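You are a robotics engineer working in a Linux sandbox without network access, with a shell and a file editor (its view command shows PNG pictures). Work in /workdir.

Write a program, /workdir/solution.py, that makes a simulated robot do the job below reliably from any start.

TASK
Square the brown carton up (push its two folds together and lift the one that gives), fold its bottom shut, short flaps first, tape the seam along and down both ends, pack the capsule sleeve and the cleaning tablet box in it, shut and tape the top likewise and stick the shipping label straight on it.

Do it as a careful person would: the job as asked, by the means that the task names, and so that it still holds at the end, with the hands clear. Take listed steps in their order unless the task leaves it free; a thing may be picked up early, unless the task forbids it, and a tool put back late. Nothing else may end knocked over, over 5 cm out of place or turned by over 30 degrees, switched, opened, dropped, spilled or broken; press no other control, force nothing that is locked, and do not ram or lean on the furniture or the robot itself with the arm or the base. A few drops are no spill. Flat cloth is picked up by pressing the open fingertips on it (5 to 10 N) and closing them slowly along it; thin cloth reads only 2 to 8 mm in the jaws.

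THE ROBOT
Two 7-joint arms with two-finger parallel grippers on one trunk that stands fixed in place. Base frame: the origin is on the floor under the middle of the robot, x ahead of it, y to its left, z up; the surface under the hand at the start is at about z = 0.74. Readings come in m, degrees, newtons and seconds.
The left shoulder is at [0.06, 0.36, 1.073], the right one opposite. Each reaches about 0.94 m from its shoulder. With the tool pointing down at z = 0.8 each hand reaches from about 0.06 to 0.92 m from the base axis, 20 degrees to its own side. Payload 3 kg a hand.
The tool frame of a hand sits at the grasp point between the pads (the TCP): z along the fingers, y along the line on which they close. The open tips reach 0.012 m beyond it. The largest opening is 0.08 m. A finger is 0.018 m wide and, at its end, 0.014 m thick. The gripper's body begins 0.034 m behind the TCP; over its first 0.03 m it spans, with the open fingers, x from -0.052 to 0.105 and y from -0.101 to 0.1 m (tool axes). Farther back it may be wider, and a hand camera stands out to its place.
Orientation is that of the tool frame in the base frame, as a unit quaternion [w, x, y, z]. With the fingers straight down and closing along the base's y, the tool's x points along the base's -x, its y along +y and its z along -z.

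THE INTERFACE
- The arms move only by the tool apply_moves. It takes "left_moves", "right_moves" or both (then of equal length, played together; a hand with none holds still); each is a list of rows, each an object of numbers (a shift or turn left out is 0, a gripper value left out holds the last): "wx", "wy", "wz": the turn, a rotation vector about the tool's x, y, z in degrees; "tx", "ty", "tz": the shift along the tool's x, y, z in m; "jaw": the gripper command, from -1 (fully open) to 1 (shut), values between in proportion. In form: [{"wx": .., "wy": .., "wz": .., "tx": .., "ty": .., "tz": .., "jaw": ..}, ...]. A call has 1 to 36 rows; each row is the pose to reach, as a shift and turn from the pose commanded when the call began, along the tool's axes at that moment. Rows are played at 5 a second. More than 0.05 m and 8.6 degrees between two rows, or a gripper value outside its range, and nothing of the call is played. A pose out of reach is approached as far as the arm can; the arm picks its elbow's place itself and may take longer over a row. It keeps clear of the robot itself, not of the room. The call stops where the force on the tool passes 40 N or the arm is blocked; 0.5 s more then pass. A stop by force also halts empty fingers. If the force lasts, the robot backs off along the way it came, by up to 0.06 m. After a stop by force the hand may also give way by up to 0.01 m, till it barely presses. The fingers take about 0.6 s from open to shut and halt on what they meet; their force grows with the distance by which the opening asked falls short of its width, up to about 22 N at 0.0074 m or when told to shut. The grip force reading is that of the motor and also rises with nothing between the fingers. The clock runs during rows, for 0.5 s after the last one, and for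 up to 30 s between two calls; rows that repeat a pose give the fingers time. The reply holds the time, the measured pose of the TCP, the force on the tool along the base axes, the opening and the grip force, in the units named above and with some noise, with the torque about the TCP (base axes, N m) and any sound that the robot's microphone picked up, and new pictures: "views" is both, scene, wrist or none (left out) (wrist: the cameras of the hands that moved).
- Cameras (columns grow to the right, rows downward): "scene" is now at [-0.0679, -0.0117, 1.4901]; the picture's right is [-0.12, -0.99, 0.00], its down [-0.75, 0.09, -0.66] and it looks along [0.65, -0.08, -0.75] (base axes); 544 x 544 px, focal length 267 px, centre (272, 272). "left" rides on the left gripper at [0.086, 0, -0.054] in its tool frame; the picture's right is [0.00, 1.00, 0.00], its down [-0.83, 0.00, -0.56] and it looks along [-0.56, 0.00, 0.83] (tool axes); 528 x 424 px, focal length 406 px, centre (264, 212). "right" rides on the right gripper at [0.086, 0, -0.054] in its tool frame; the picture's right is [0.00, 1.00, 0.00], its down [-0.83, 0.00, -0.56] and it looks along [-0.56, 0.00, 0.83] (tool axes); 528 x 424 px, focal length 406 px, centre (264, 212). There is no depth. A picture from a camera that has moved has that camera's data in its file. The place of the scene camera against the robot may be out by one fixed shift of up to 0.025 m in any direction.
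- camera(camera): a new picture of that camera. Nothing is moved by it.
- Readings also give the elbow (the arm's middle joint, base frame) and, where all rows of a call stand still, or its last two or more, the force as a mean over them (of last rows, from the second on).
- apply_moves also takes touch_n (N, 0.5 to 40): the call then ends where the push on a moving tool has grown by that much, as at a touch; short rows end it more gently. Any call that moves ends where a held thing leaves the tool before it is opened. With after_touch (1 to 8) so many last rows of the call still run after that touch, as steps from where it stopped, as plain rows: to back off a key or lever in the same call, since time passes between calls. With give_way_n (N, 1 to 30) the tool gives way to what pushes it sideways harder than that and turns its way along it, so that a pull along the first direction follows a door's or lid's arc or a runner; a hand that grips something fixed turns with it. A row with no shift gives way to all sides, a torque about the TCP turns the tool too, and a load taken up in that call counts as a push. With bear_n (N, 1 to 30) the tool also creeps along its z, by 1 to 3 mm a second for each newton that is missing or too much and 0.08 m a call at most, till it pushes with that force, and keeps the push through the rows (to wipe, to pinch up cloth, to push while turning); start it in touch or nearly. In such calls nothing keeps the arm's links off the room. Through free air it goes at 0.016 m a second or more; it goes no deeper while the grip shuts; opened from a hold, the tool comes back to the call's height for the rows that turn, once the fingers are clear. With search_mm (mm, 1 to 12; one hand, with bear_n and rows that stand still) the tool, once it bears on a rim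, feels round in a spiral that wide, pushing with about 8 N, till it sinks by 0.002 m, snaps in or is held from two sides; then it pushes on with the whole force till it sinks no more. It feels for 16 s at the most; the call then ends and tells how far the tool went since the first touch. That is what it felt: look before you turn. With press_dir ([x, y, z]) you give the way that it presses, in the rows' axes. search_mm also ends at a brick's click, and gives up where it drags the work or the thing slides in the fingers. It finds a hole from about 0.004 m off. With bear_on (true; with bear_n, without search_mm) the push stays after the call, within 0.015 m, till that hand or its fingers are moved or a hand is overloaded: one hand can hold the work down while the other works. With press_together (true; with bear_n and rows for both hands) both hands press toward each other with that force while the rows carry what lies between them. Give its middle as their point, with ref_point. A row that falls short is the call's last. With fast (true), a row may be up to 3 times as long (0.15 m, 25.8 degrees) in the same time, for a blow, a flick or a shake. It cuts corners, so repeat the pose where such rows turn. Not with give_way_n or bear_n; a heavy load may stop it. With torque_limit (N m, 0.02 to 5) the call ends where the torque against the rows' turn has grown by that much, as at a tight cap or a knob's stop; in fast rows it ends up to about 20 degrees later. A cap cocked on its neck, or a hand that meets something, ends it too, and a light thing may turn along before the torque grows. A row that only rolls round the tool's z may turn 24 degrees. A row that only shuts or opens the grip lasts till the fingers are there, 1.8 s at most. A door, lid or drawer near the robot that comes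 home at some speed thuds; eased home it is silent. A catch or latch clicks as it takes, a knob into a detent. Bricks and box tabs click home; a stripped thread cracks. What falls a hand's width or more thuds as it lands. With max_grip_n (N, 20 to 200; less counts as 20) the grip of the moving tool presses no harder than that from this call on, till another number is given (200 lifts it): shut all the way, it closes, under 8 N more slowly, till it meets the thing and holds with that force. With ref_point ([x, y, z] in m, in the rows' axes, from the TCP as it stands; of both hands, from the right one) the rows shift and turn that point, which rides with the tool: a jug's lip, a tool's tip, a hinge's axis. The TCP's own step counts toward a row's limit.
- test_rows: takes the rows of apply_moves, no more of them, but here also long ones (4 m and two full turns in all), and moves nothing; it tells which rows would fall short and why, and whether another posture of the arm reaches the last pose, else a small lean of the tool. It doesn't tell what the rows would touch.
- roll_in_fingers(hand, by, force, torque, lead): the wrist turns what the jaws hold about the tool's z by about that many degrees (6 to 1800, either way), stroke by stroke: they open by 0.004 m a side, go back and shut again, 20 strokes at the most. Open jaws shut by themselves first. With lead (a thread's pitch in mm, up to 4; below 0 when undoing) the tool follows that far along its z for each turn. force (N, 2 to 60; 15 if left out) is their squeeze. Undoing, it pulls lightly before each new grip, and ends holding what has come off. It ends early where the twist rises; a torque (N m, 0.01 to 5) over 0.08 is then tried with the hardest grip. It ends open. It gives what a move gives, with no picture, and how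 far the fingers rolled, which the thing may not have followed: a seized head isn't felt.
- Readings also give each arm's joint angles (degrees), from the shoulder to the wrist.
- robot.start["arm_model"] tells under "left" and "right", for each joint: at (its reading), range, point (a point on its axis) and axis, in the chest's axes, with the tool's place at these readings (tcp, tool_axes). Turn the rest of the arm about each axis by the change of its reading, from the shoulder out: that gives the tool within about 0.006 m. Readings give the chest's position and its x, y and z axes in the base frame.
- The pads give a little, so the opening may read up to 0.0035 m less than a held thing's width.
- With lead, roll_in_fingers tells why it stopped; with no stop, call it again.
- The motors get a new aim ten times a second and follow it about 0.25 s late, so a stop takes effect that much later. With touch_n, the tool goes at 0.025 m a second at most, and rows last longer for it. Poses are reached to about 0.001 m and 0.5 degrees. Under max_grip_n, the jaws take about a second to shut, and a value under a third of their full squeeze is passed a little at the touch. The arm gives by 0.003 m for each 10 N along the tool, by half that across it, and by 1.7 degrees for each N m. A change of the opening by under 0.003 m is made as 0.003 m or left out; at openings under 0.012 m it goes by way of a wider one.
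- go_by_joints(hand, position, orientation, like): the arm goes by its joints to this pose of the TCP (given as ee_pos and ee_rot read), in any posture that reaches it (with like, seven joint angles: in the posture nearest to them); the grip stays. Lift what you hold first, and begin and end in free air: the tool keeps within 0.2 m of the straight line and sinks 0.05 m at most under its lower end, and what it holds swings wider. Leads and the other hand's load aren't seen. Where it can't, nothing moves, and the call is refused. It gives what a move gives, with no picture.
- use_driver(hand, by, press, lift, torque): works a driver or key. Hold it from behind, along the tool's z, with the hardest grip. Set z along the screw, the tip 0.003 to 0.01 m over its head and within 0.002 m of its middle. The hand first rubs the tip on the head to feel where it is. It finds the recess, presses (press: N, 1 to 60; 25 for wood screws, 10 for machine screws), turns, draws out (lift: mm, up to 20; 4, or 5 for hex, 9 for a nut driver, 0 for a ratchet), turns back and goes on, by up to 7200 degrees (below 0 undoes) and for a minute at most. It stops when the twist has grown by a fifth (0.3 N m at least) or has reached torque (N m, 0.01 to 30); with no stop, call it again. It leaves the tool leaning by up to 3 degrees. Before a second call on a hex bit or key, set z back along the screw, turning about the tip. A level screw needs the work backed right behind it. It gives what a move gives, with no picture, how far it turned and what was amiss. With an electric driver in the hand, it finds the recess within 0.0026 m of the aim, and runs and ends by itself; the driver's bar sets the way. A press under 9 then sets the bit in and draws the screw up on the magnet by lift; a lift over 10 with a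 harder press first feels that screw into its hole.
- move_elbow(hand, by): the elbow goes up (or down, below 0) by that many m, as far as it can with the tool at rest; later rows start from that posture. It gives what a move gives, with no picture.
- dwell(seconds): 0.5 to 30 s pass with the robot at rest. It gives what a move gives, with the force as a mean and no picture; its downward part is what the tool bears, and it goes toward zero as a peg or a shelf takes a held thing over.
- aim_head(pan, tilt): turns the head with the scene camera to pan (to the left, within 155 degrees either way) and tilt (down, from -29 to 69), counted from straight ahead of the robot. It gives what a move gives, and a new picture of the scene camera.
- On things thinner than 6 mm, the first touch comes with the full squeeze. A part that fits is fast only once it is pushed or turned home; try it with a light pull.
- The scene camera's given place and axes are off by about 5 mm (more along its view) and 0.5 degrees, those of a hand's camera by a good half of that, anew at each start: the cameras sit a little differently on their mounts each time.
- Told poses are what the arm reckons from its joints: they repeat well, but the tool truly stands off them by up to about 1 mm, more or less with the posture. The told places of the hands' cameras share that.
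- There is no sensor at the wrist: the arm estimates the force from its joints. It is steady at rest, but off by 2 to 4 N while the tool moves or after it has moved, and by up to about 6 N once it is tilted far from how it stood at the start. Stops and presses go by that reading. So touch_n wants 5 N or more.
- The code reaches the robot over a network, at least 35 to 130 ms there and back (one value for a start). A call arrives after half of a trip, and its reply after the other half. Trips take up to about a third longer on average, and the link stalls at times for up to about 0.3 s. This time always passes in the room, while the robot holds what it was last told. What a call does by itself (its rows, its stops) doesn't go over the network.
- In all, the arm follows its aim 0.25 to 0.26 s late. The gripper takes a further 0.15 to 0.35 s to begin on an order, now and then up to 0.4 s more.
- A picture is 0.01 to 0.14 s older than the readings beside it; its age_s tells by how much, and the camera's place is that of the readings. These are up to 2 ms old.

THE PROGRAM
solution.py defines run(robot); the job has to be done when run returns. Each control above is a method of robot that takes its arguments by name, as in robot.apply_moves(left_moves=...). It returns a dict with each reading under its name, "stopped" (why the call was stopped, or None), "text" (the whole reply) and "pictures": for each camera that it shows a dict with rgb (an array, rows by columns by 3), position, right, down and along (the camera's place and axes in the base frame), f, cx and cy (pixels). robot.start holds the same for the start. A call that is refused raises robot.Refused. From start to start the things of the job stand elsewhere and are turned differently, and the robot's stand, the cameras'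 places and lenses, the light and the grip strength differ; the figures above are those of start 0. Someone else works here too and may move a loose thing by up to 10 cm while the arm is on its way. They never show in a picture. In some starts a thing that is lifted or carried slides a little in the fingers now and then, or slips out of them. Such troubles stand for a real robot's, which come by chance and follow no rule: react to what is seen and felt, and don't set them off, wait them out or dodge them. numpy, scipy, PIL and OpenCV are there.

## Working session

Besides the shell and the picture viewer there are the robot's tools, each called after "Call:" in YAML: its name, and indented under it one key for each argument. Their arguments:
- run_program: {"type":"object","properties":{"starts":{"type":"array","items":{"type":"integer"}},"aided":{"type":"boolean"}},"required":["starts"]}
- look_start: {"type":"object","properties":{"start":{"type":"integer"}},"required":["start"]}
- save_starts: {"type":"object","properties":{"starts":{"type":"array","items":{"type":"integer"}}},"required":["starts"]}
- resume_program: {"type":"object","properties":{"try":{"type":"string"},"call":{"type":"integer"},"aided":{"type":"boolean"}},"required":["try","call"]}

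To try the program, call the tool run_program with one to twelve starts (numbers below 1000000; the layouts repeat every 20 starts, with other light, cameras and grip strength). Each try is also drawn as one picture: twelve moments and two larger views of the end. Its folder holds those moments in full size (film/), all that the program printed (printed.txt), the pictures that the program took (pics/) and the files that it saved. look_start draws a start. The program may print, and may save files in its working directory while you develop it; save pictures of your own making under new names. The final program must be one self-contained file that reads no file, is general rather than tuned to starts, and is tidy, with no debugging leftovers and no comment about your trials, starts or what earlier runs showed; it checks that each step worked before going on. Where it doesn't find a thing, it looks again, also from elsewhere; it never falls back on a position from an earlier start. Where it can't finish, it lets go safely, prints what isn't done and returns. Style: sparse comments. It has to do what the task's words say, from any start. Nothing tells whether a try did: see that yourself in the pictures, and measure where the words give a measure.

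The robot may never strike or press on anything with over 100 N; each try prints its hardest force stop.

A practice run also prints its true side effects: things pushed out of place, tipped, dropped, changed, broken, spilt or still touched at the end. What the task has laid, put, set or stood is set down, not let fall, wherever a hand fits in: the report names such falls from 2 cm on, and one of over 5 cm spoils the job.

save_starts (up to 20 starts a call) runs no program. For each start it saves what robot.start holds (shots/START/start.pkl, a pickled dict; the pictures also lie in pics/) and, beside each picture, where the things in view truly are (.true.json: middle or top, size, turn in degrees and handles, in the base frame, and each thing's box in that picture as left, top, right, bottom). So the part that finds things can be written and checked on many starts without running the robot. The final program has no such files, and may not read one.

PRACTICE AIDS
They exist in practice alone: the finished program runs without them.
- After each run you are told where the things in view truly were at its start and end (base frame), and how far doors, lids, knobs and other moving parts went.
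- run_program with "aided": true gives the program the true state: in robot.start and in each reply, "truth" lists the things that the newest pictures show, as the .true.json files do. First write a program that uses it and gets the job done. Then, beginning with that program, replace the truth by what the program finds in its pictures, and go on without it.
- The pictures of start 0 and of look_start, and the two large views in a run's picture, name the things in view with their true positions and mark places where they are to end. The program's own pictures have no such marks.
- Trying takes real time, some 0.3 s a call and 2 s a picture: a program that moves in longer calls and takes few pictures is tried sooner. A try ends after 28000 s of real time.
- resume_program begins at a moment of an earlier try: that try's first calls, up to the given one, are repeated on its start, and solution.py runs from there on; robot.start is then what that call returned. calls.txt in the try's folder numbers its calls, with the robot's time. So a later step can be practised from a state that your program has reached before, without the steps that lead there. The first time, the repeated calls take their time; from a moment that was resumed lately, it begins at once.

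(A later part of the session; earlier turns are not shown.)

```bash
cd /workdir && ls && wc -l src/* && cat mkdev.py
```

```text
__pycache__
b.sh
dev
log.txt
mk.sh
mkdev.py
pics
runs
shots
solution.py
src
src_ctx10a
src_ctx11a
src_ctx9a
start0
x.sh
   94 src/a_base.py
  208 src/b_motion.py
  260 src/c_vision.py
  158 src/d_poses.py
  237 src/e_plan.py
  493 src/f_job.py
    9 src/g_run.py
  166 src/z_dev.py
 1625 total
#!/usr/bin/env python
# mkdev.py FIRST LAST [run folder prefix]
import os,sys,glob,pickle,zlib,base64
first,last=int(sys.argv[1]),int(sys.argv[2]); state=''; call=0
if len(sys.argv)>3:
    d=glob.glob(f'/workdir/runs/{sys.argv[3]}*')[0]; raw=open(glob.glob(f'{d}/**/state{first}.pkl',recursive=True)[0],'rb').read()
    state=base64.b64encode(zlib.compress(raw)).decode(); call=pickle.loads(raw)['call']; print(d.split('/')[-1],'call',call)
s=''.join(open(f).read() for f in sorted(glob.glob('/workdir/src/[a-f]_*.py')))+open('/workdir/src/z_dev.py').read().replace('#STATE',f'FIRST, LAST, CALL0, TRIES, STATE = {first}, {last}, {call}, {os.environ.get("TRIES", 2)}, "{state}"')
open('/workdir/solution.py','w').write(s); compile(s,'s','exec')
```

```bash
cd /workdir && cat src/a_base.py src/b_motion.py
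```

```text
import collections
import contextlib
import itertools
from functools import partial

import cv2
import numpy as np
from scipy import ndimage
from scipy.spatial.transform import Rotation, Slerp

X, Y, Z = np.eye(3)
L, R = "left", "right"
HANDS = (L, R)
SIDE, OTHER = {L: 1, R: -1}, {L: R, R: L}
TABLE, MIDDLE = 0.74, -0.08

# A place is (x, y, yaw). The carton's x runs across its seam, its y along it.
HALF = np.array([0.0735, 0.1035, 0.0528])
FLAP = 0.071
UPSIDE_DOWN, LYING, UPRIGHT = TABLE + 0.121, TABLE + 0.0735, TABLE + 0.053
SLEEVE, TABLETS, GUN, LABEL, CARTON = "capsule sleeve", "tablet box", "tape gun", "label", "carton"
SIZE = {SLEEVE: (0.15, 0.04, 0.04), TABLETS: (0.11, 0.045, 0.035)}
LABEL_HALF, LABEL_Z, LABEL_ACROSS = (0.057, 0.038), TABLE + 0.075, 0.028


class Failed(Exception):
    pass


class FellShort(Failed):
    pass


def V(*a):
    return np.array(a, float)


def unit(v):
    return np.asarray(v, float) / np.linalg.norm(v)


def rot(axis, degrees):
    x, y, z = axis
    k, a = np.array([[0, -z, y], [z, 0, -x], [-y, x, 0]]), np.radians(degrees)
    return np.eye(3) + np.sin(a) * k + (1 - np.cos(a)) * k @ k


def frame(z, x):
    z = unit(z)
    x = unit(x - z * (x @ z))
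    return np.column_stack([x, np.cross(z, x), z])


def down(yaw=0.0):
    return rot(Z, yaw) @ np.diag([-1.0, 1.0, -1.0])


def turn_between(a, b):
    return np.degrees(np.arccos(np.clip((np.trace(a.T @ b) - 1) / 2, -1, 1)))


def wrap(angle, period=360):
    return (angle + period / 2) % period - period / 2


def ramp(x, a, b):
    return float(np.clip((x - a) / (b - a), 0, 1))


def steps(a, b, size):
    return np.linspace(a, b, int(np.ceil(abs(b - a) / size)) + 1)[1:]


def part_way(a, b, k):
    return np.asarray(a) + (np.asarray(b) - a) * k


def axes(place, z=0.0):
    return V(place[0], place[1], z), rot(Z, place[2])


def placed(points, place):
    origin, K = axes(place)
    return origin + points @ K.T


def shifted(pose, by):
    return pose[0] + by, pose[1]


def block(xs, ys, zs):
    return np.array(list(itertools.product(xs, ys, zs)), float)


class Arm:
    """Kinematics, to choose postures that keep the elbow up and the joints off their limits."""

    def __init__(self, model, chest):
        self.q0 = np.radians(model["at"])
        self.low, self.high = np.radians(model["range"]).T
        self.low[3] = max(self.low[3], np.radians(35))
        self.points = np.array(model["point"]) + chest
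        self.axes = np.array([unit(a) for a in model["axis"]])
        self.tcp = np.array(model["tcp"]) + chest
        self.tool = Rotation.from_matrix(np.array(model["tool_axes"]).T).as_matrix()

    def forward(self, q):
        r, t, points, spins = np.eye(3), np.zeros(3), [], []
        for point, axis, angle in zip(self.points, self.axes, np.degrees(q - self.q0)):
            points.append(r @ point + t)
            spins.append(r @ axis)
            m = rot(spins[-1], angle)
            r, t = m @ r, m @ (t - points[-1]) + points[-1]
        p = r @ self.tcp + t
        return p, r @ self.tool, np.vstack([np.cross(spins, p - points).T, 0.3 * np.transpose(spins)])

    def solve(self, pose, q, rounds):
        for _ in range(rounds):
            at, tool, jac = self.forward(q)
            miss = np.r_[pose[0] - at, 0.3 * Rotation.from_matrix(pose[1] @ tool.T).as_rotvec()]
            if np.linalg.norm(miss) < 3e-4:
                break
            dq = jac.T @ np.linalg.solve(jac @ jac.T + 1e-4 * np.eye(6), miss)
            q = np.clip(q + dq * min(1, 0.4 / abs(dq).max()), self.low, self.high)
        return q, np.linalg.norm(miss)

    def follow(self, poses, q):
        """The least distance from a joint limit along the poses, in degrees, and the last posture."""
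        least = 180.0
        for pose in poses[:1] + path(poses[0], poses[1:], 0.07, 16):
            q, miss = self.solve(pose, q, 12)
            least = min(least, np.degrees(np.minimum(q - self.low, self.high - q)).min() - 1000 * miss)
            if least < -10:
                break
        return least, q

    def posture(self, poses):
        """A natural posture at poses[0] from which the arm can follow them all, and its margin."""
        found = []
        for twist, roll in itertools.product((0, 70, -70), (-150, -45, 60)):
            q = np.radians([20, 10, 0, 130, twist, 60, roll])
            for _ in range(3):
                q[2] = 0
                q, miss = self.solve(poses[0], q, 15)
            if all(abs(q - other).max() > 0.3 for other in found):
                found.append(q)
        margins = [self.follow(poses, q)[0] for q in found]
        costs = [abs(q[2]) + abs(q[0]) / 2 + max(0, abs(q[4]) - 1.8) + max(0, -q[5]) / 2 - min(m, 20) / 50 + 3 * (m < 0)
                 for q, m in zip(found, margins)]
        return found[np.argmin(costs)], margins[np.argmin(costs)]

    def leading_to(self, poses, like, joint):
        """The posture at poses[0] from which the arm gets to the last pose with one joint as in `like`."""
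        q = np.radians(like)
        for _ in range(10):
            q[joint] = np.radians(like[joint])
            q = self.solve(poses[-1], q, 15)[0]
        return self.follow(poses[::-1], q)[::-1]


def between(a, b, shares):
    turns = Slerp([0, 1], Rotation.from_matrix([a[1], b[1]]))(shares).as_matrix()
    return [(a[0] + (b[0] - a[0]) * k, r) for k, r in zip(shares, turns)]


def path(start, poses, step, turn=8.0):
    out = []
    for a, b in zip([start, *poses], poses):
        n = int(max(np.linalg.norm(b[0] - a[0]) / step, turn_between(a[1], b[1]) / turn) + 0.99)
        out += between(a, b, np.linspace(0, 1, n + 1)[1:]) if n else []
    return out or list(poses[-1:])


def levelled(pose):
    """The pose at a height for travelling: over the things, with the wrist under the lamp."""
    return V(*pose[0][:2], np.clip(pose[0][2], 1.03, 1.06)), pose[1]


class Bot:
    def __init__(self, robot):
        self.robot, self.last, self.heard = robot, robot.start, ""
        self.arms = {h: Arm(robot.start["arm_model"][h], np.array(robot.start["chest position"])) for h in HANDS}
        self.aim = {h: self.pose(h) for h in HANDS}

    def pose(self, h):
        w, x, y, z = self.last[h + "_ee_rot"]
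        return V(*self.last[h + "_ee_pos"]), Rotation.from_quat([x, y, z, w]).as_matrix()

    def force(self, h):
        return V(*self.last[h + "_contact_force"])

    def joints(self, h):
        return np.radians(self.last[h + "_joint angles"])

    def gap(self, h):
        return self.last[h + "_finger_gap"]

    def sync(self, *hands):
        self.aim.update({h: self.pose(h) for h in hands})

    def take(self, reply, touching=False):
        self.last = reply
        self.heard += " ".join(line for line in reply["text"].split("\n") if "heard" in line)
        if reply["stopped"]:
            self.sync(*HANDS)
            if not touching:
                raise Failed(f"the arm was stopped: {reply['stopped']}")

    def rows(self, h, poses, gaps):
        at, tool = self.aim[h]
        rows = []
        for (p, r), gap in zip(poses, gaps):
            move = (*tool.T @ (p - at), *np.degrees(Rotation.from_matrix(tool.T @ r).as_rotvec()))
            rows.append(dict(zip(("tx", "ty", "tz", "wx", "wy", "wz"), map(float, move))))
            if gap is not None:
                rows[-1]["jaw"] = float(np.clip(1 - gap / 0.04, -1, 1))
        return rows

    def play(self, paths, gaps=None, **options):
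        """Plays one pose a row for each hand in paths; gaps holds an opening, or one for each row."""
        count = max(map(len, paths.values()))
        paths = {h: poses + poses[-1:] * (count - len(poses)) for h, poses in paths.items()}
        gaps = {h: np.broadcast_to((gaps or {}).get(h), count) for h in paths}
        for i in range(0, count, 36):
            moves = {h + "_moves": self.rows(h, poses[i:i + 36], gaps[h][i:]) for h, poses in paths.items()}
            self.aim.update({h: poses[i:i + 36][-1] for h, poses in paths.items()})
            self.take(self.robot.apply_moves(**moves, **options), "touch_n" in options)
            if self.last["stopped"]:
                return
            for h in paths:
                (p, r), (aim, tool) = self.pose(h), self.aim[h]
                if np.linalg.norm(p - aim) > 0.015 or turn_between(r, tool) > 6:
                    self.sync(*HANDS)
                    raise FellShort(f"the {h} arm fell short")

    def creep(self, h, *poses, step=0.004, gap=None, **options):
        self.play({h: path(self.aim[h], poses, step)}, {h: gap}, **options)

    def lower(self, h, pose, slack=0.004):
        self.creep(h, pose, step=0.005, touch_n=10)
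        if np.linalg.norm(self.aim[h][0] - pose[0]) > slack:
            raise Failed(f"the {h} hand met something")

    def move_all(self, routes, gaps=None, step=0.045):
        paths = {}
        for h, poses in routes.items():
            *early, before, end = [self.aim[h]] + path(self.aim[h], poses, step)
            paths[h] = (early + [before])[1:] + between(before, end, (0.6, 0.9, 1.0))
        self.play(paths, gaps)

    def move(self, h, *poses, step=0.045, gap=None):
        self.move_all({h: poses}, {h: gap}, step)

    def jaws(self, h, gap):
        self.play({h: [self.aim[h]] * 6}, {h: gap})

    def dwell(self, seconds):
        self.take(self.robot.dwell(seconds=seconds))

    def turn_joints(self, h, pose, posture):
        x, y, z, w = Rotation.from_matrix(pose[1]).as_quat().tolist()
        try:
            reply = self.robot.go_by_joints(hand=h, position=pose[0].tolist(), orientation=[w, x, y, z], like=np.degrees(posture).tolist())
        except self.robot.Refused:
            way = [self.arms[h].forward(part_way(self.joints(h), posture, k)) for k in steps(0, 0.9, 0.1)]
            return self.move(h, *map(levelled, way), pose)
        self.aim[h] = pose
        self.take(reply)

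    def drawn_in(self, h, pose, posture):
        """The pose moved toward the arm's own shoulder as far as this posture allows, and the posture there."""
        x, y, _ = pose[0]
        for share in (1, 0.6, 0.3, 0):
            near = shifted(pose, share * V(min(0, 0.5 - x), SIDE[h] * max(0, 0.2 - SIDE[h] * (y - MIDDLE)), 0))
            slack, q = self.arms[h].follow([pose, near], posture)
            if slack > 5:
                break
        return near, q

    def enter(self, routes, gaps=None, like=None):
        """Takes each hand over the things to the first of its poses, in a posture that suits them all."""
        ways = {}
        for h in sorted(routes, key=lambda h: abs(self.aim[h][0][1] - MIDDLE)):
            arm, poses = self.arms[h], [levelled(routes[h][0]), *routes[h]]
            best, margin = arm.posture(poses) if like is None else arm.leading_to(poses, *like)
            aside, posture = self.drawn_in(h, poses[0], best)
            way = [levelled(self.aim[h])] + [aside] * (len(routes) > 1)
            on_the_way, q = arm.follow([self.aim[h], *way, poses[0]], self.joints(h))
            if on_the_way < 2 or abs(q - best).max() > (0.1 if like else 0.35) or arm.follow(poses, q)[0] < min(15, margin - 2):
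                with contextlib.suppress(FellShort):
                    self.move(h, way[0])
                    if way[0][0][0] > 0.52:
                        self.move(h, self.drawn_in(h, way[0], self.joints(h))[0])
                self.turn_joints(h, aside, posture)
                way = []
            elif len(routes) > 1:
                self.move(h, *way)
                way = []
            ways[h] = way + poses[:2]
        self.move_all(ways, gaps)
```

```bash
cd /workdir && cat src/c_vision.py src/d_poses.py
```

```text
CAMERA_AT = V(0.086, 0, -0.054)
CAMERA_AXES = np.array([[0, 1, 0], [-0.8264, 0, -0.5631], [-0.5631, 0, 0.8264]])
# Two edges at which a finger's dark tip meets its white shank: tool frame, y from the pad.
FINGER_EDGES = np.array([[[0.009, 0.0091, 0.0093], [0.009, 0.0091, -0.0053]], [[0.009, 0.008, -0.0053], [0.0, 0.0082, -0.0053]]])


def disc(x, y, radius, zs):
    return np.array([(x + radius * np.cos(a), y + radius * np.sin(a), z) for a in np.arange(16) * np.pi / 8 for z in zs])


def flat_shape():
    return [block((-0.121, 0.121), (-0.1715, 0.1715), (TABLE, TABLE + 0.008))]


def tube_shape(lean=0.0, far=0.121):
    points = block((-0.121, far), (-HALF[1], HALF[1]), (TABLE, TABLE + 2 * HALF[0]))
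    return [points + np.outer(points[:, 2] - LYING, np.tan(np.radians(lean)) * Y)]


def box_shape(z, short=90.0, long=90.0):
    """The standing carton with its middle at height z and its upper flaps folded in by these angles."""
    parts = [block((-HALF[0], HALF[0]), (-HALF[1], HALF[1]), (TABLE, z + 0.05))]
    for angle, out, reach, width, up in ((short, Y, 0.1025, 0.068, 0.0465), (long, X, 0.0725, 0.1, 0.051)):
        a = np.radians(min(angle, 90))
        for s in (-1, 1):
            parts.append(np.array([(z + up + d * np.cos(a)) * Z + s * (reach - d * np.sin(a)) * out + w * np.cross(Z, out)
                                   for d in (0, FLAP) for w in (-width, width)]))
    return parts


def gun_shape():
    return [block((-0.058, 0.069), (-0.01, 0.01), (TABLE + 0.016, TABLE + 0.042)), disc(0.13, 0.026, 0.037, [TABLE + 0.055])]


def goods_shape(name):
    length, width, height = SIZE[name]
    return [block((-length / 2, length / 2), (-width / 2, width / 2), (TABLE, TABLE + height))]


def label_shape(z=LABEL_Z):
    return [block((-LABEL_HALF[0], LABEL_HALF[0]), (-LABEL_HALF[1], LABEL_HALF[1]), [z])]


def feeder_shape():
    return [block((-0.034, 0.086), (-0.059, 0.059), (TABLE, LABEL_Z - 0.001))] + label_shape()


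def within(x, low, high, soft=0.05):
    return np.clip(0.5 + np.minimum(x - low, high - x) / (2 * soft), 0, 1)


def climb(score, start, stride, halvings):
    at, stride = np.array(start, float), np.array(stride, float)
    best = score(at)
    for _ in range(halvings):
        for _ in range(12):
            before = best
            for move in (*np.diag(stride), *np.diag(-stride)):
                rating = score(at + move)
                if rating > best:
                    at, best = at + move, rating
            if best == before:
                break
        stride /= 2
    return at, best


def greys(picture, blur):
    return cv2.GaussianBlur(np.log(picture["rgb"].astype(np.float32).mean(2) + 8), (0, 0), blur)


def pixels_at(image, picture, rays):
    pixels = rays[..., :2] / rays[..., 2:] * picture["f"] + (picture["cx"], picture["cy"]) - 0.5
    return cv2.remap(image, np.float32(pixels), None, cv2.INTER_LINEAR, borderMode=cv2.BORDER_REPLICATE)


class Lens:
    """What is learnt about one camera: the table's tint in it, and how it sits off its told place."""

    def __init__(self):
        self.tint, self.shift, self.tilt = None, np.zeros(3), np.eye(3)

    def place(self, picture):
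        told = np.array([picture["right"], picture["down"], picture["along"]], float)
        return np.array(picture["position"]) + self.shift @ told, self.tilt @ told

    def calibrate(self, pictures, gap):
        for _ in range(2):
            self.find_shift(pictures, gap)
            self.find_tilt(pictures)
        self.find_shift(pictures, gap)

    def find_shift(self, pictures, gap):
        picture, grey = pictures[0], np.mean([greys(picture, 0.8) for picture in pictures], 0)
        edge = np.vstack([np.linspace(*ends, 16)[1:-1] for ends in FINGER_EDGES]) + gap / 2 * Y
        sides = [(np.vstack([edge + k * Y, (edge + k * Y) * (1, -1, 1)]) - CAMERA_AT) @ CAMERA_AXES.T for k in (4e-4, -4e-4)]

        def contrast(shifts):
            light, dark = (pixels_at(grey, picture, (points - np.reshape(shifts, (-1, 1, 3))) @ self.tilt.T) for points in sides)
            return np.clip(light - dark, -1, 1.2).mean(1)

        across = np.linspace(-0.007, 0.007, 29)
        shifts = block(across, across, 2 * across)
        shift, rating = climb(lambda v: contrast(v)[0], shifts[contrast(shifts).argmax()], (3e-4, 3e-4, 6e-4), 4)
        if rating > 0.4:
            self.shift = shift

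    def find_tilt(self, pictures):
        """Two pictures from one place, rolled about the line of sight, agree only under the true tilt."""
        details = [greys(picture, 1.2) - greys(picture, 5) for picture in pictures]
        (eye, axes_now), across = self.place(pictures[0]), np.linspace(-0.36, 0.36, 140)
        rays = block(across, across, [1])
        rays = rays[np.hypot(*rays.T[:2]) < 0.36] @ axes_now
        points = eye + rays * (TABLE - eye[2]) / rays[:, 2:]

        def agreement(angles):
            self.tilt = rot(X, angles[0]) @ rot(Y, angles[1])
            places = [self.place(picture) for picture in pictures]
            return np.corrcoef([pixels_at(detail, picture, (points[None] - at) @ turn.T)[0]
                                for detail, picture, (at, turn) in zip(details, pictures, places)])[0, 1]

        angles, rating = climb(agreement, (0, 0), (0.3, 0.3), 6)
        agreement(angles * (rating > 0.5))


class View:
    def __init__(self, picture, lens, edge=0.0, gap=0.08):
        self.eye, self.axes = lens.place(picture)
        self.f, self.centre = picture["f"], V(picture["cx"], picture["cy"]) - 0.5
        self.rgb = rgb = cv2.GaussianBlur(picture["rgb"].astype(np.float32), (0, 0), 0.7) + 4
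        self.shape = rgb.shape[:2]
        tint = np.log(rgb[..., ::2] / rgb[..., 1:2])
        ground = self.on_plane(np.dstack(np.indices(self.shape)[::-1]), TABLE)
        fingers = [block((-0.011, 0.011), (s * (gap / 2 - 0.003), s * (gap / 2 + 0.024)), (0.014, -0.034)) for s in (-1, 1)]
        fingers = self.draw([self.eye + ((part - CAMERA_AT) @ CAMERA_AXES.T - lens.shift) @ self.axes for part in fingers], (0, 0, 0))
        self.over_table = (ground[..., 0] > edge) & (fingers == 0)
        if lens.tint is None:
            sample = tint[(abs(ground[..., 0] - 0.6) < 0.22) & (abs(ground[..., 1]) < 0.6)]
            sample = sample[within(sample[:, 1] - sample[:, 0], 0.1, 0.7) > 0.5]
            lens.tint = np.median(sample, 0)
            for _ in range(3):
                lens.tint = np.median(sample[np.linalg.norm(sample - lens.tint, axis=1) < 0.1], 0)
        red, blue = np.moveaxis(tint - lens.tint, 2, 0)
        self.table = within(red, -0.17, 0.07, 0.025) * within(blue, -0.07, 0.2, 0.025)
        self.light = rgb[..., 1] / min(165, np.median(rgb[..., 1][self.table >= min(0.5, self.table.max())]))
        neutral = within(red, 0.05, 0.3, 0.025) * within(blue, -0.32, -0.05, 0.025)
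        bright = within(self.light, 1.35, 9, 0.15)
        self.colours = {
            CARTON: within(red, 0.2, 0.85) * within(blue, -1.6, -0.3),
            GUN: within(red, 0.88, 3, 0.1) * within(blue, -0.62, 0.1, 0.1),
            "purple": within(red, 0.25, 2) * within(blue, 0.1, 2),
            "stripe": within(red, -3, -0.3) * within(blue, 0.1, 2),
            "grey": neutral,
            LABEL: neutral * bright}
        glare = bright * within(red, 0.05, 0.6) * within(blue, -0.28, 2)
        self.colours[SLEEVE] = np.maximum(self.colours["purple"], glare)
        self.colours[TABLETS] = np.maximum(within(red, -3, -0.17), neutral * within(self.light, 0.55, 9, 0.1))
        scale = self.f / abs(self.eye[2] - TABLE)
        inner = ndimage.distance_transform_edt(cv2.blur(self.table, (5, 5)) < 0.5) > 0.07 * scale
        large = ndimage.distance_transform_edt(~inner) < 0.07 * scale + 2 if inner.any() else inner
        self.weights = {SLEEVE: 1 - 0.5 * glare}
        self.colours[TABLETS] = np.maximum(self.colours[TABLETS] * ~large, within(red, -3, -0.17))
        for name, size in ((SLEEVE, 0.008), (TABLETS, 0.005), (LABEL, 0.008)):
            k = int(size * scale) // 2 * 2 + 3
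            self.colours[name] = cv2.morphologyEx(self.colours[name], cv2.MORPH_CLOSE, np.ones((k, k)))

    def project(self, points):
        d = (points - self.eye) @ self.axes.T
        return self.centre + self.f * d[..., :2] / np.maximum(d[..., 2:], 0.02)

    def on_plane(self, pixels, z):
        rays = (pixels - self.centre) / self.f @ self.axes[:2] + self.axes[2]
        return self.eye + rays * (z - self.eye[2]) / np.minimum(rays[..., 2:], -1e-3)

    def sample(self, image, points):
        return cv2.remap(np.float32(image), np.float32(self.project(points)), None, cv2.INTER_LINEAR)

    def draw(self, parts, place):
        mask = np.zeros(self.shape, np.uint8)
        for part in parts:
            cv2.fillConvexPoly(mask, cv2.convexHull(np.int32(16 * self.project(placed(part, place)))), 1, shift=4)
        return mask

    def evidence(self, colour):
        """For each pixel, how much it speaks for (above 0) or against a thing of this colour being there."""
        own, weight = self.colours[colour], self.weights.get(colour, 1)
        against = 1.0 if colour == LABEL else 0.25 + 0.75 * self.table
        return cv2.GaussianBlur(np.float32((own * weight - (1 - own) * against) * self.over_table), (0, 0), 1.0)

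    def fit(self, colour, shape, guesses, stride=(0.016, 0.016, 8), halvings=7, whole=True):
        """Lays the outline of shape(*rest) over that colour. Gives (x, y, yaw, *rest) and the match, at most 1."""
        evidence = self.evidence(colour)

        def score(v):
            mask = self.draw(shape(*v[3:]), v)
            return cv2.mean(evidence, mask)[0] * cv2.countNonZero(mask)

        rough = max((climb(score, guess, stride, 2) for guess in guesses), key=lambda result: result[1])[0]
        best = climb(score, rough, np.array(stride) / 4, halvings - 2)[0]
        parts = shape(*best[3:])
        return best, self.match(colour, parts, best) * (self.share_seen(parts, best) if whole else 1)

    def match(self, colour, parts, place):
        inside, own = self.draw(parts, place), np.float32(self.colours[colour])
        rim = cv2.dilate(inside, np.ones((11, 11))) - cv2.dilate(inside, np.ones((3, 3)))
        return cv2.mean(own, inside * self.over_table)[0] * (1 - cv2.mean(own, rim * self.over_table)[0])

    def share_seen(self, parts, place):
        pixels = self.project(placed(np.vstack(parts), place))
        return np.mean(np.all((pixels > -10) & (pixels < V(*self.shape[::-1]) + 10), axis=1))

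    def holds(self, name, carton):
        opening = self.draw([block((-0.07, 0.07), (-0.1, 0.1), [UPRIGHT + 0.05])], carton)
        colour = self.colours["purple"] if name == SLEEVE else self.colours["grey"] * (self.light > 0.4)
        return cv2.mean(np.float32(colour), opening)[0] > 0.045

    def tape_contrast(self, carton, side, z):
        """How much the middle of an end wall differs in colour from its flanks at this height."""
        def colour(xs):
            points = placed(block(xs, [side * HALF[1]], z + np.linspace(-0.005, 0.005, 11)), carton)
            return np.log(self.sample(self.rgb, points[None])[0].mean(0))

        middle, flank = np.linspace(-0.01, 0.01, 21), np.linspace(0.04, 0.055, 16)
        return np.linalg.norm(colour(middle) - (colour(flank) + colour(-flank)) / 2)

    def table_starts(self):
        """For lines across the table, the x at which its top begins."""
        xs, ys = np.arange(0.1, 0.5, 0.002), np.arange(-0.6, 0.5, 0.02)
        points = block(xs, ys, [TABLE]).reshape(len(xs), len(ys), 3)
        top = self.sample(self.table, points) > 0.5
        first = np.argmax(ndimage.binary_opening(top, np.ones((12, 1))), 0)
        in_sight = self.sample(np.ones(self.shape), points)[first - 4, np.arange(len(ys))] > 0.99
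        return list(xs[first][in_sight & (first > 4)])

    def blobs(self, colour, z, least):
        """The middles, at height z, of the largest patches of a colour within reach."""
        mask = np.uint8((self.colours[colour] > 0.5) & self.over_table)
        _, _, stats, middles = cv2.connectedComponentsWithStats(mask)
        points = self.on_plane(middles[1:], z)
        areas = stats[1:, 4] * (np.linalg.norm(points - self.eye, axis=1) / self.f) ** 2
        good = (areas > least) & (points[:, 0] < 0.85) & (abs(points[:, 1]) < 0.65)
        return points[good][np.argsort(-areas[good])][:5]

    def search(self, name, shape):
        """Looks all over the picture for a thing. Gives the best match and its place."""
        colour, least, turns = {CARTON: (CARTON, 0.012, (-45, 0, 45)), GUN: (GUN, 0.0012, range(0, 360, 30)),
                                SLEEVE: ("purple", 0.0004, (0, 45, 90, 135)), TABLETS: ("stripe", 0.0001, (0, 45, 90, 135)),
                                LABEL: (LABEL, 0.002, (-60, 0, 60))}[name]
        rated = [(0.0, None)]
        for middle in self.blobs(colour, np.vstack(shape())[:, 2].mean(), least):
            offset = V(0.11, 0.02, 0) * (name == GUN)
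            place, match = self.fit(name, shape, [(*(middle - rot(Z, a) @ offset)[:2], a) for a in turns], halvings=6)
            place[2] = wrap(place[2], 360 if name == GUN else 180)
            if name == LABEL:
                rim = self.draw(feeder_shape(), place) - self.draw(label_shape(), place)
                match *= cv2.mean(np.float32((self.light < 1.25) & (self.colours["grey"] + (self.light < 0.45) > 0.3)), rim)[0]
            rated.append((match, place))
        return max(rated, key=lambda result: result[0])


# Poses are (position, rotation) of a hand, in the axes of the thing that they work on.
LOOKOUT = {L: (V(0.35, 0.27, 1.25), rot(Z, -12) @ rot(Y, 12) @ down()),
           R: (V(0.35, -0.39, 1.25), rot(Z, 12) @ rot(Y, 12) @ down())}
HOME = {L: (V(0.38, 0.36, 1.06), down()), R: (V(0.38, -0.46, 1.06), down())}
ASIDE = V(0.42, 0.54, 1.06), down()
GUN_GRIP, GUN_ROLLER = V(0.056, 0, 0), V(0.235, -0.033, 0)
GUN_TOOL = rot(Y, -17.5) @ down()
GUN_GRASP = GUN_GRIP + (TABLE + 0.029) * Z, GUN_TOOL
WRIST_CLEAR = (70, 25, -15, 125, 25, 0, -10), 6
ELBOW_OUT = (-90, -60, 115, 158, 120, 48, -88), 1


def on(place, pose):
    origin, K = axes(place)
    return origin + K @ pose[0], K @ pose[1]


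def raised(pose, z):
    return V(*pose[0][:2], max(z, pose[0][2])), pose[1]


def touch(at, r, toward, gap=0.0, finger=0):
    """The pose in which the fingertips' leading corner, edge or face, seen along `toward`, lies at `at`."""
    corners = np.array([r @ V(x, side * (gap / 2 + y), 0.012) for x in (-0.009, 0.009) for y in (0, 0.014)
                        for side in (-1, 1) if side * finger >= 0])
    depth = corners @ toward
    weight = np.exp((depth - depth.max()) / 0.0007)
    lead = weight @ corners / weight.sum()
    return at - lead - toward * (depth.max() - lead @ toward), r


def view_pose(h, target, distance, lean=20):
    along = unit(V(np.tan(np.radians(lean)), -0.15 * SIDE[h], -1))
    r = frame(along, Y) @ CAMERA_AXES
    return target - distance * along - r @ CAMERA_AT, r


def rolled(pose, angle):
    """The hand turned about its camera's line of sight."""
    r = pose[1] @ rot(unit(CAMERA_AXES[2]), angle)
    return pose[0] + (pose[1] - r) @ CAMERA_AT, r


def square_pose(h, a, push=0.0, press=0.003):
    """The end walls have risen by a degrees. The left hand backs one fold, the right one hooks the other."""
    fold, s = V(0, 0.17 - 0.06 * ramp(a, 30, 75), TABLE), np.radians(a)
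    if h == L:
        tilt, away = 7 + 23 * ramp(a, 30, 70), ramp(a, 105, 130)
        r = rot(X, -tilt) @ down(-90)
        out = max(0, 0.012 - 0.08 / np.tan(np.radians(min(a, 105)))) + 0.1 * away
        up = 0.001 + 0.018 * np.sin(np.radians(tilt)) + 0.003 * ramp(a, 15, 30) + 0.12 * away
        return fold + V(0, out, up) - r @ V(-0.009, 0, 0.012), r
    tilt = 10 - 5 * ramp(a, 55, 85) - 5 * ramp(a, 100, 120)
    r = rot(X, tilt) @ down()
    along = -0.2 - 0.14 * np.cos(s) + push + (0.002 - push) * ramp(a, 5, 30)
    up = 0.0036 + 0.14 * np.sin(s) + (0.0035 - 0.046 * np.sin(np.radians(tilt)) - press) * ramp(a, 70, 95)
    return fold + V(0, along, up) - r @ V(0, -0.023, 0.012), r


# Quarter turns of the carton: its middle's height before and after, where it is clamped, the hands' first pitch.
FLIPS = ((LYING, UPSIDE_DOWN, V(-0.015, 0, 0.02), -30), (UPSIDE_DOWN, LYING, V(-0.03, 0, 0), -35),
         (LYING, UPRIGHT, V(-0.03, 0, 0.02), -50))


def flip_pose(h, flip, k, lift=0.0, out=-0.002):
    before, after, grip, pitch = flip
    s, a = SIDE[h], 90 * k * (before != after)
    height = TABLE + (before - TABLE) * np.cos(np.radians(a)) + (after - TABLE) * np.sin(np.radians(a)) + lift
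    r = rot(Y, pitch + a) @ rot(X, s * 28) @ frame(-s * Y, Z) @ rot(X, -10 if h == L else 14)
    return touch(rot(Y, a) @ grip + V(0, s * (HALF[1] + out), height), r, -s * Y)


def flap_pose(hinge, inward, angle, r, reach, off, gap, finger=0):
    a = np.radians(angle)
    normal = np.sin(a) * Z - np.cos(a) * inward
    return touch(hinge + reach * (np.cos(a) * Z + np.sin(a) * inward) + (0.00175 + off) * normal, r, -normal, gap, finger)


def short_pose(z, h, a, off=0.0):
    s = SIDE[h]
    r = rot(X, -s * np.interp(a, (0, 90, 135), (35, 25, 20))) @ down()
    return flap_pose(V(-0.008, s * 0.102, z + 0.0465), -s * Y, a, r, 0.038, off, 0.08, -s)


def long_pose(z, h, a, off=0.0):
    s, lean = -SIDE[h], np.interp(a, (-65, -25, 10), (0, 15, 30))
    r, hinge = rot(Y, s * lean) @ down(90 + 90 * s), V(s * 0.072, 0, z + 0.051)
    if a < -lean:
        return hinge + FLAP * rot(Y, -s * a) @ Z + r @ V(0.0105 + off, 0, 0.001), r
    return flap_pose(hinge, -s * X, a, r, np.interp(a, (40, 70), (0.058, 0.042)), off, 0.06)


def spread_pose(z, h, a, off=0.0):
    s = -SIDE[h]
    r = rot(Y, s * np.interp(a, (30, 90), (30, 18))) @ down(90 + 90 * s)
    off += 0.013 * np.tan(np.radians(max(0, 30 - a)))
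    return flap_pose(V(s * 0.072, 0, z + 0.051), s * X, a, r, np.interp(a, (30, 70), (0.058, 0.05)), off, 0.06)


def hold_pose(z, along, up):
    return touch(V(0, along, z + HALF[2] + up), rot(Z, -45) @ rot(Y, -28) @ down(), -Z, 0.06)


def gun_pose(z, along, up, pitch=-85, slid=0.0):
    """The roller's axis lies over the seam at y = along, `up` above the carton's top."""
    x = rot(X, -pitch) @ -Y
    gun = np.column_stack([x, np.cross(X, x), X])
    return V(0, along, z + HALF[2] + up) + gun @ (GUN_GRIP - GUN_ROLLER - slid * X), gun @ GUN_TOOL


def gun_detour(z):
    """From the right, behind the hand that holds the flaps, to the left end wall."""
    ways = [(V(x, y, 1.065), rot(Y, a) @ GUN_TOOL) for x, y, a in ((0.12, -0.28, 45), (0.11, 0.07, 45), (0.06, 0.16, 62))]
    return ways + [gun_pose(z, 0.15, 0), gun_pose(z, 0.138, -0.045)]


def end_view(h, z):
    r = rot(X, -20 * SIDE[h]) @ down(-90 * SIDE[h])
    return V(0, SIDE[h] * HALF[1], z + 0.02) - r @ (0.2 * CAMERA_AXES[2] + CAMERA_AT), r


def grasp_pose(name, lean=28, roll=0):
    """Near the thing's rear end and leaning back from the rest of it, or more upright and nearer its middle."""
    length, _, height = SIZE[name]
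    at = V((0.016 - length / 2) * lean / 28, 0, TABLE + height / 2) + rot(X, roll) @ Z * (height / 2 - 0.004)
    return at, rot(X, roll) @ rot(Y, -lean) @ down(180)


def pack_pose(side, end, z):
    return V(side * 0.023, -end * 0.035, z), rot(Y, -side * 6) @ down(-90 * end)


def pinch_pose(h, swing, at, pitch=45):
    """Fingers one above the other, pitched down along x and swung to their arm's side, with their tips at `at`."""
    r = frame(rot(Y, pitch) @ X, -SIDE[h] * Y) @ rot(Y, swing)
    return at - 0.012 * r[:, 2], r


def peel_poses(h, swing, label, pitch):
    """Up to the label's free end, bending it up as the fingers close, and off the feeder."""
    bent = [pinch_pose(h, swing, V(-0.019, 0, LABEL_Z + 0.005 * k) - (0.02 + 1e-4 * swing) * rot(Y, k * pitch) @ X, pitch)
            for k in np.linspace(0, 1, 8)]
    before = [shifted(bent[0], up * Z - 0.04 * rot(Y, pitch) @ X) for up in (0.04, 0)]
    return [on(label, pose) for pose in before + bent + [shifted(bent[-1], V(-0.03, 0, up)) for up in (0.06, 0.16)]]


def lay_poses(h, swing, carton):
    """The label's loose end touches down, the rest is drawn out flat, and the fingers slide off it."""
    far_end = (LABEL_ACROSS, -SIDE[h] * LABEL_HALF[0], -90 * SIDE[h])
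    tips = ((0.06, 0.15), (0.058, 0.085), (0.063, 0.075), (0.078, 0.055), (0.088, 0.035), (0.09, 0.02), (0.12, 0.02), (0.14, 0.12))
    return [on(carton, on(far_end, pinch_pose(h, swing, V(-back, 0, UPRIGHT + HALF[2] + up)))) for back, up in tips]


def dab_pose(h, along, up):
    s = SIDE[h]
    return touch(V(LABEL_ACROSS, s * along, UPRIGHT + HALF[2] + up), rot(X, -22 * s) @ down(-90 * s), -Z, 0.03)
```

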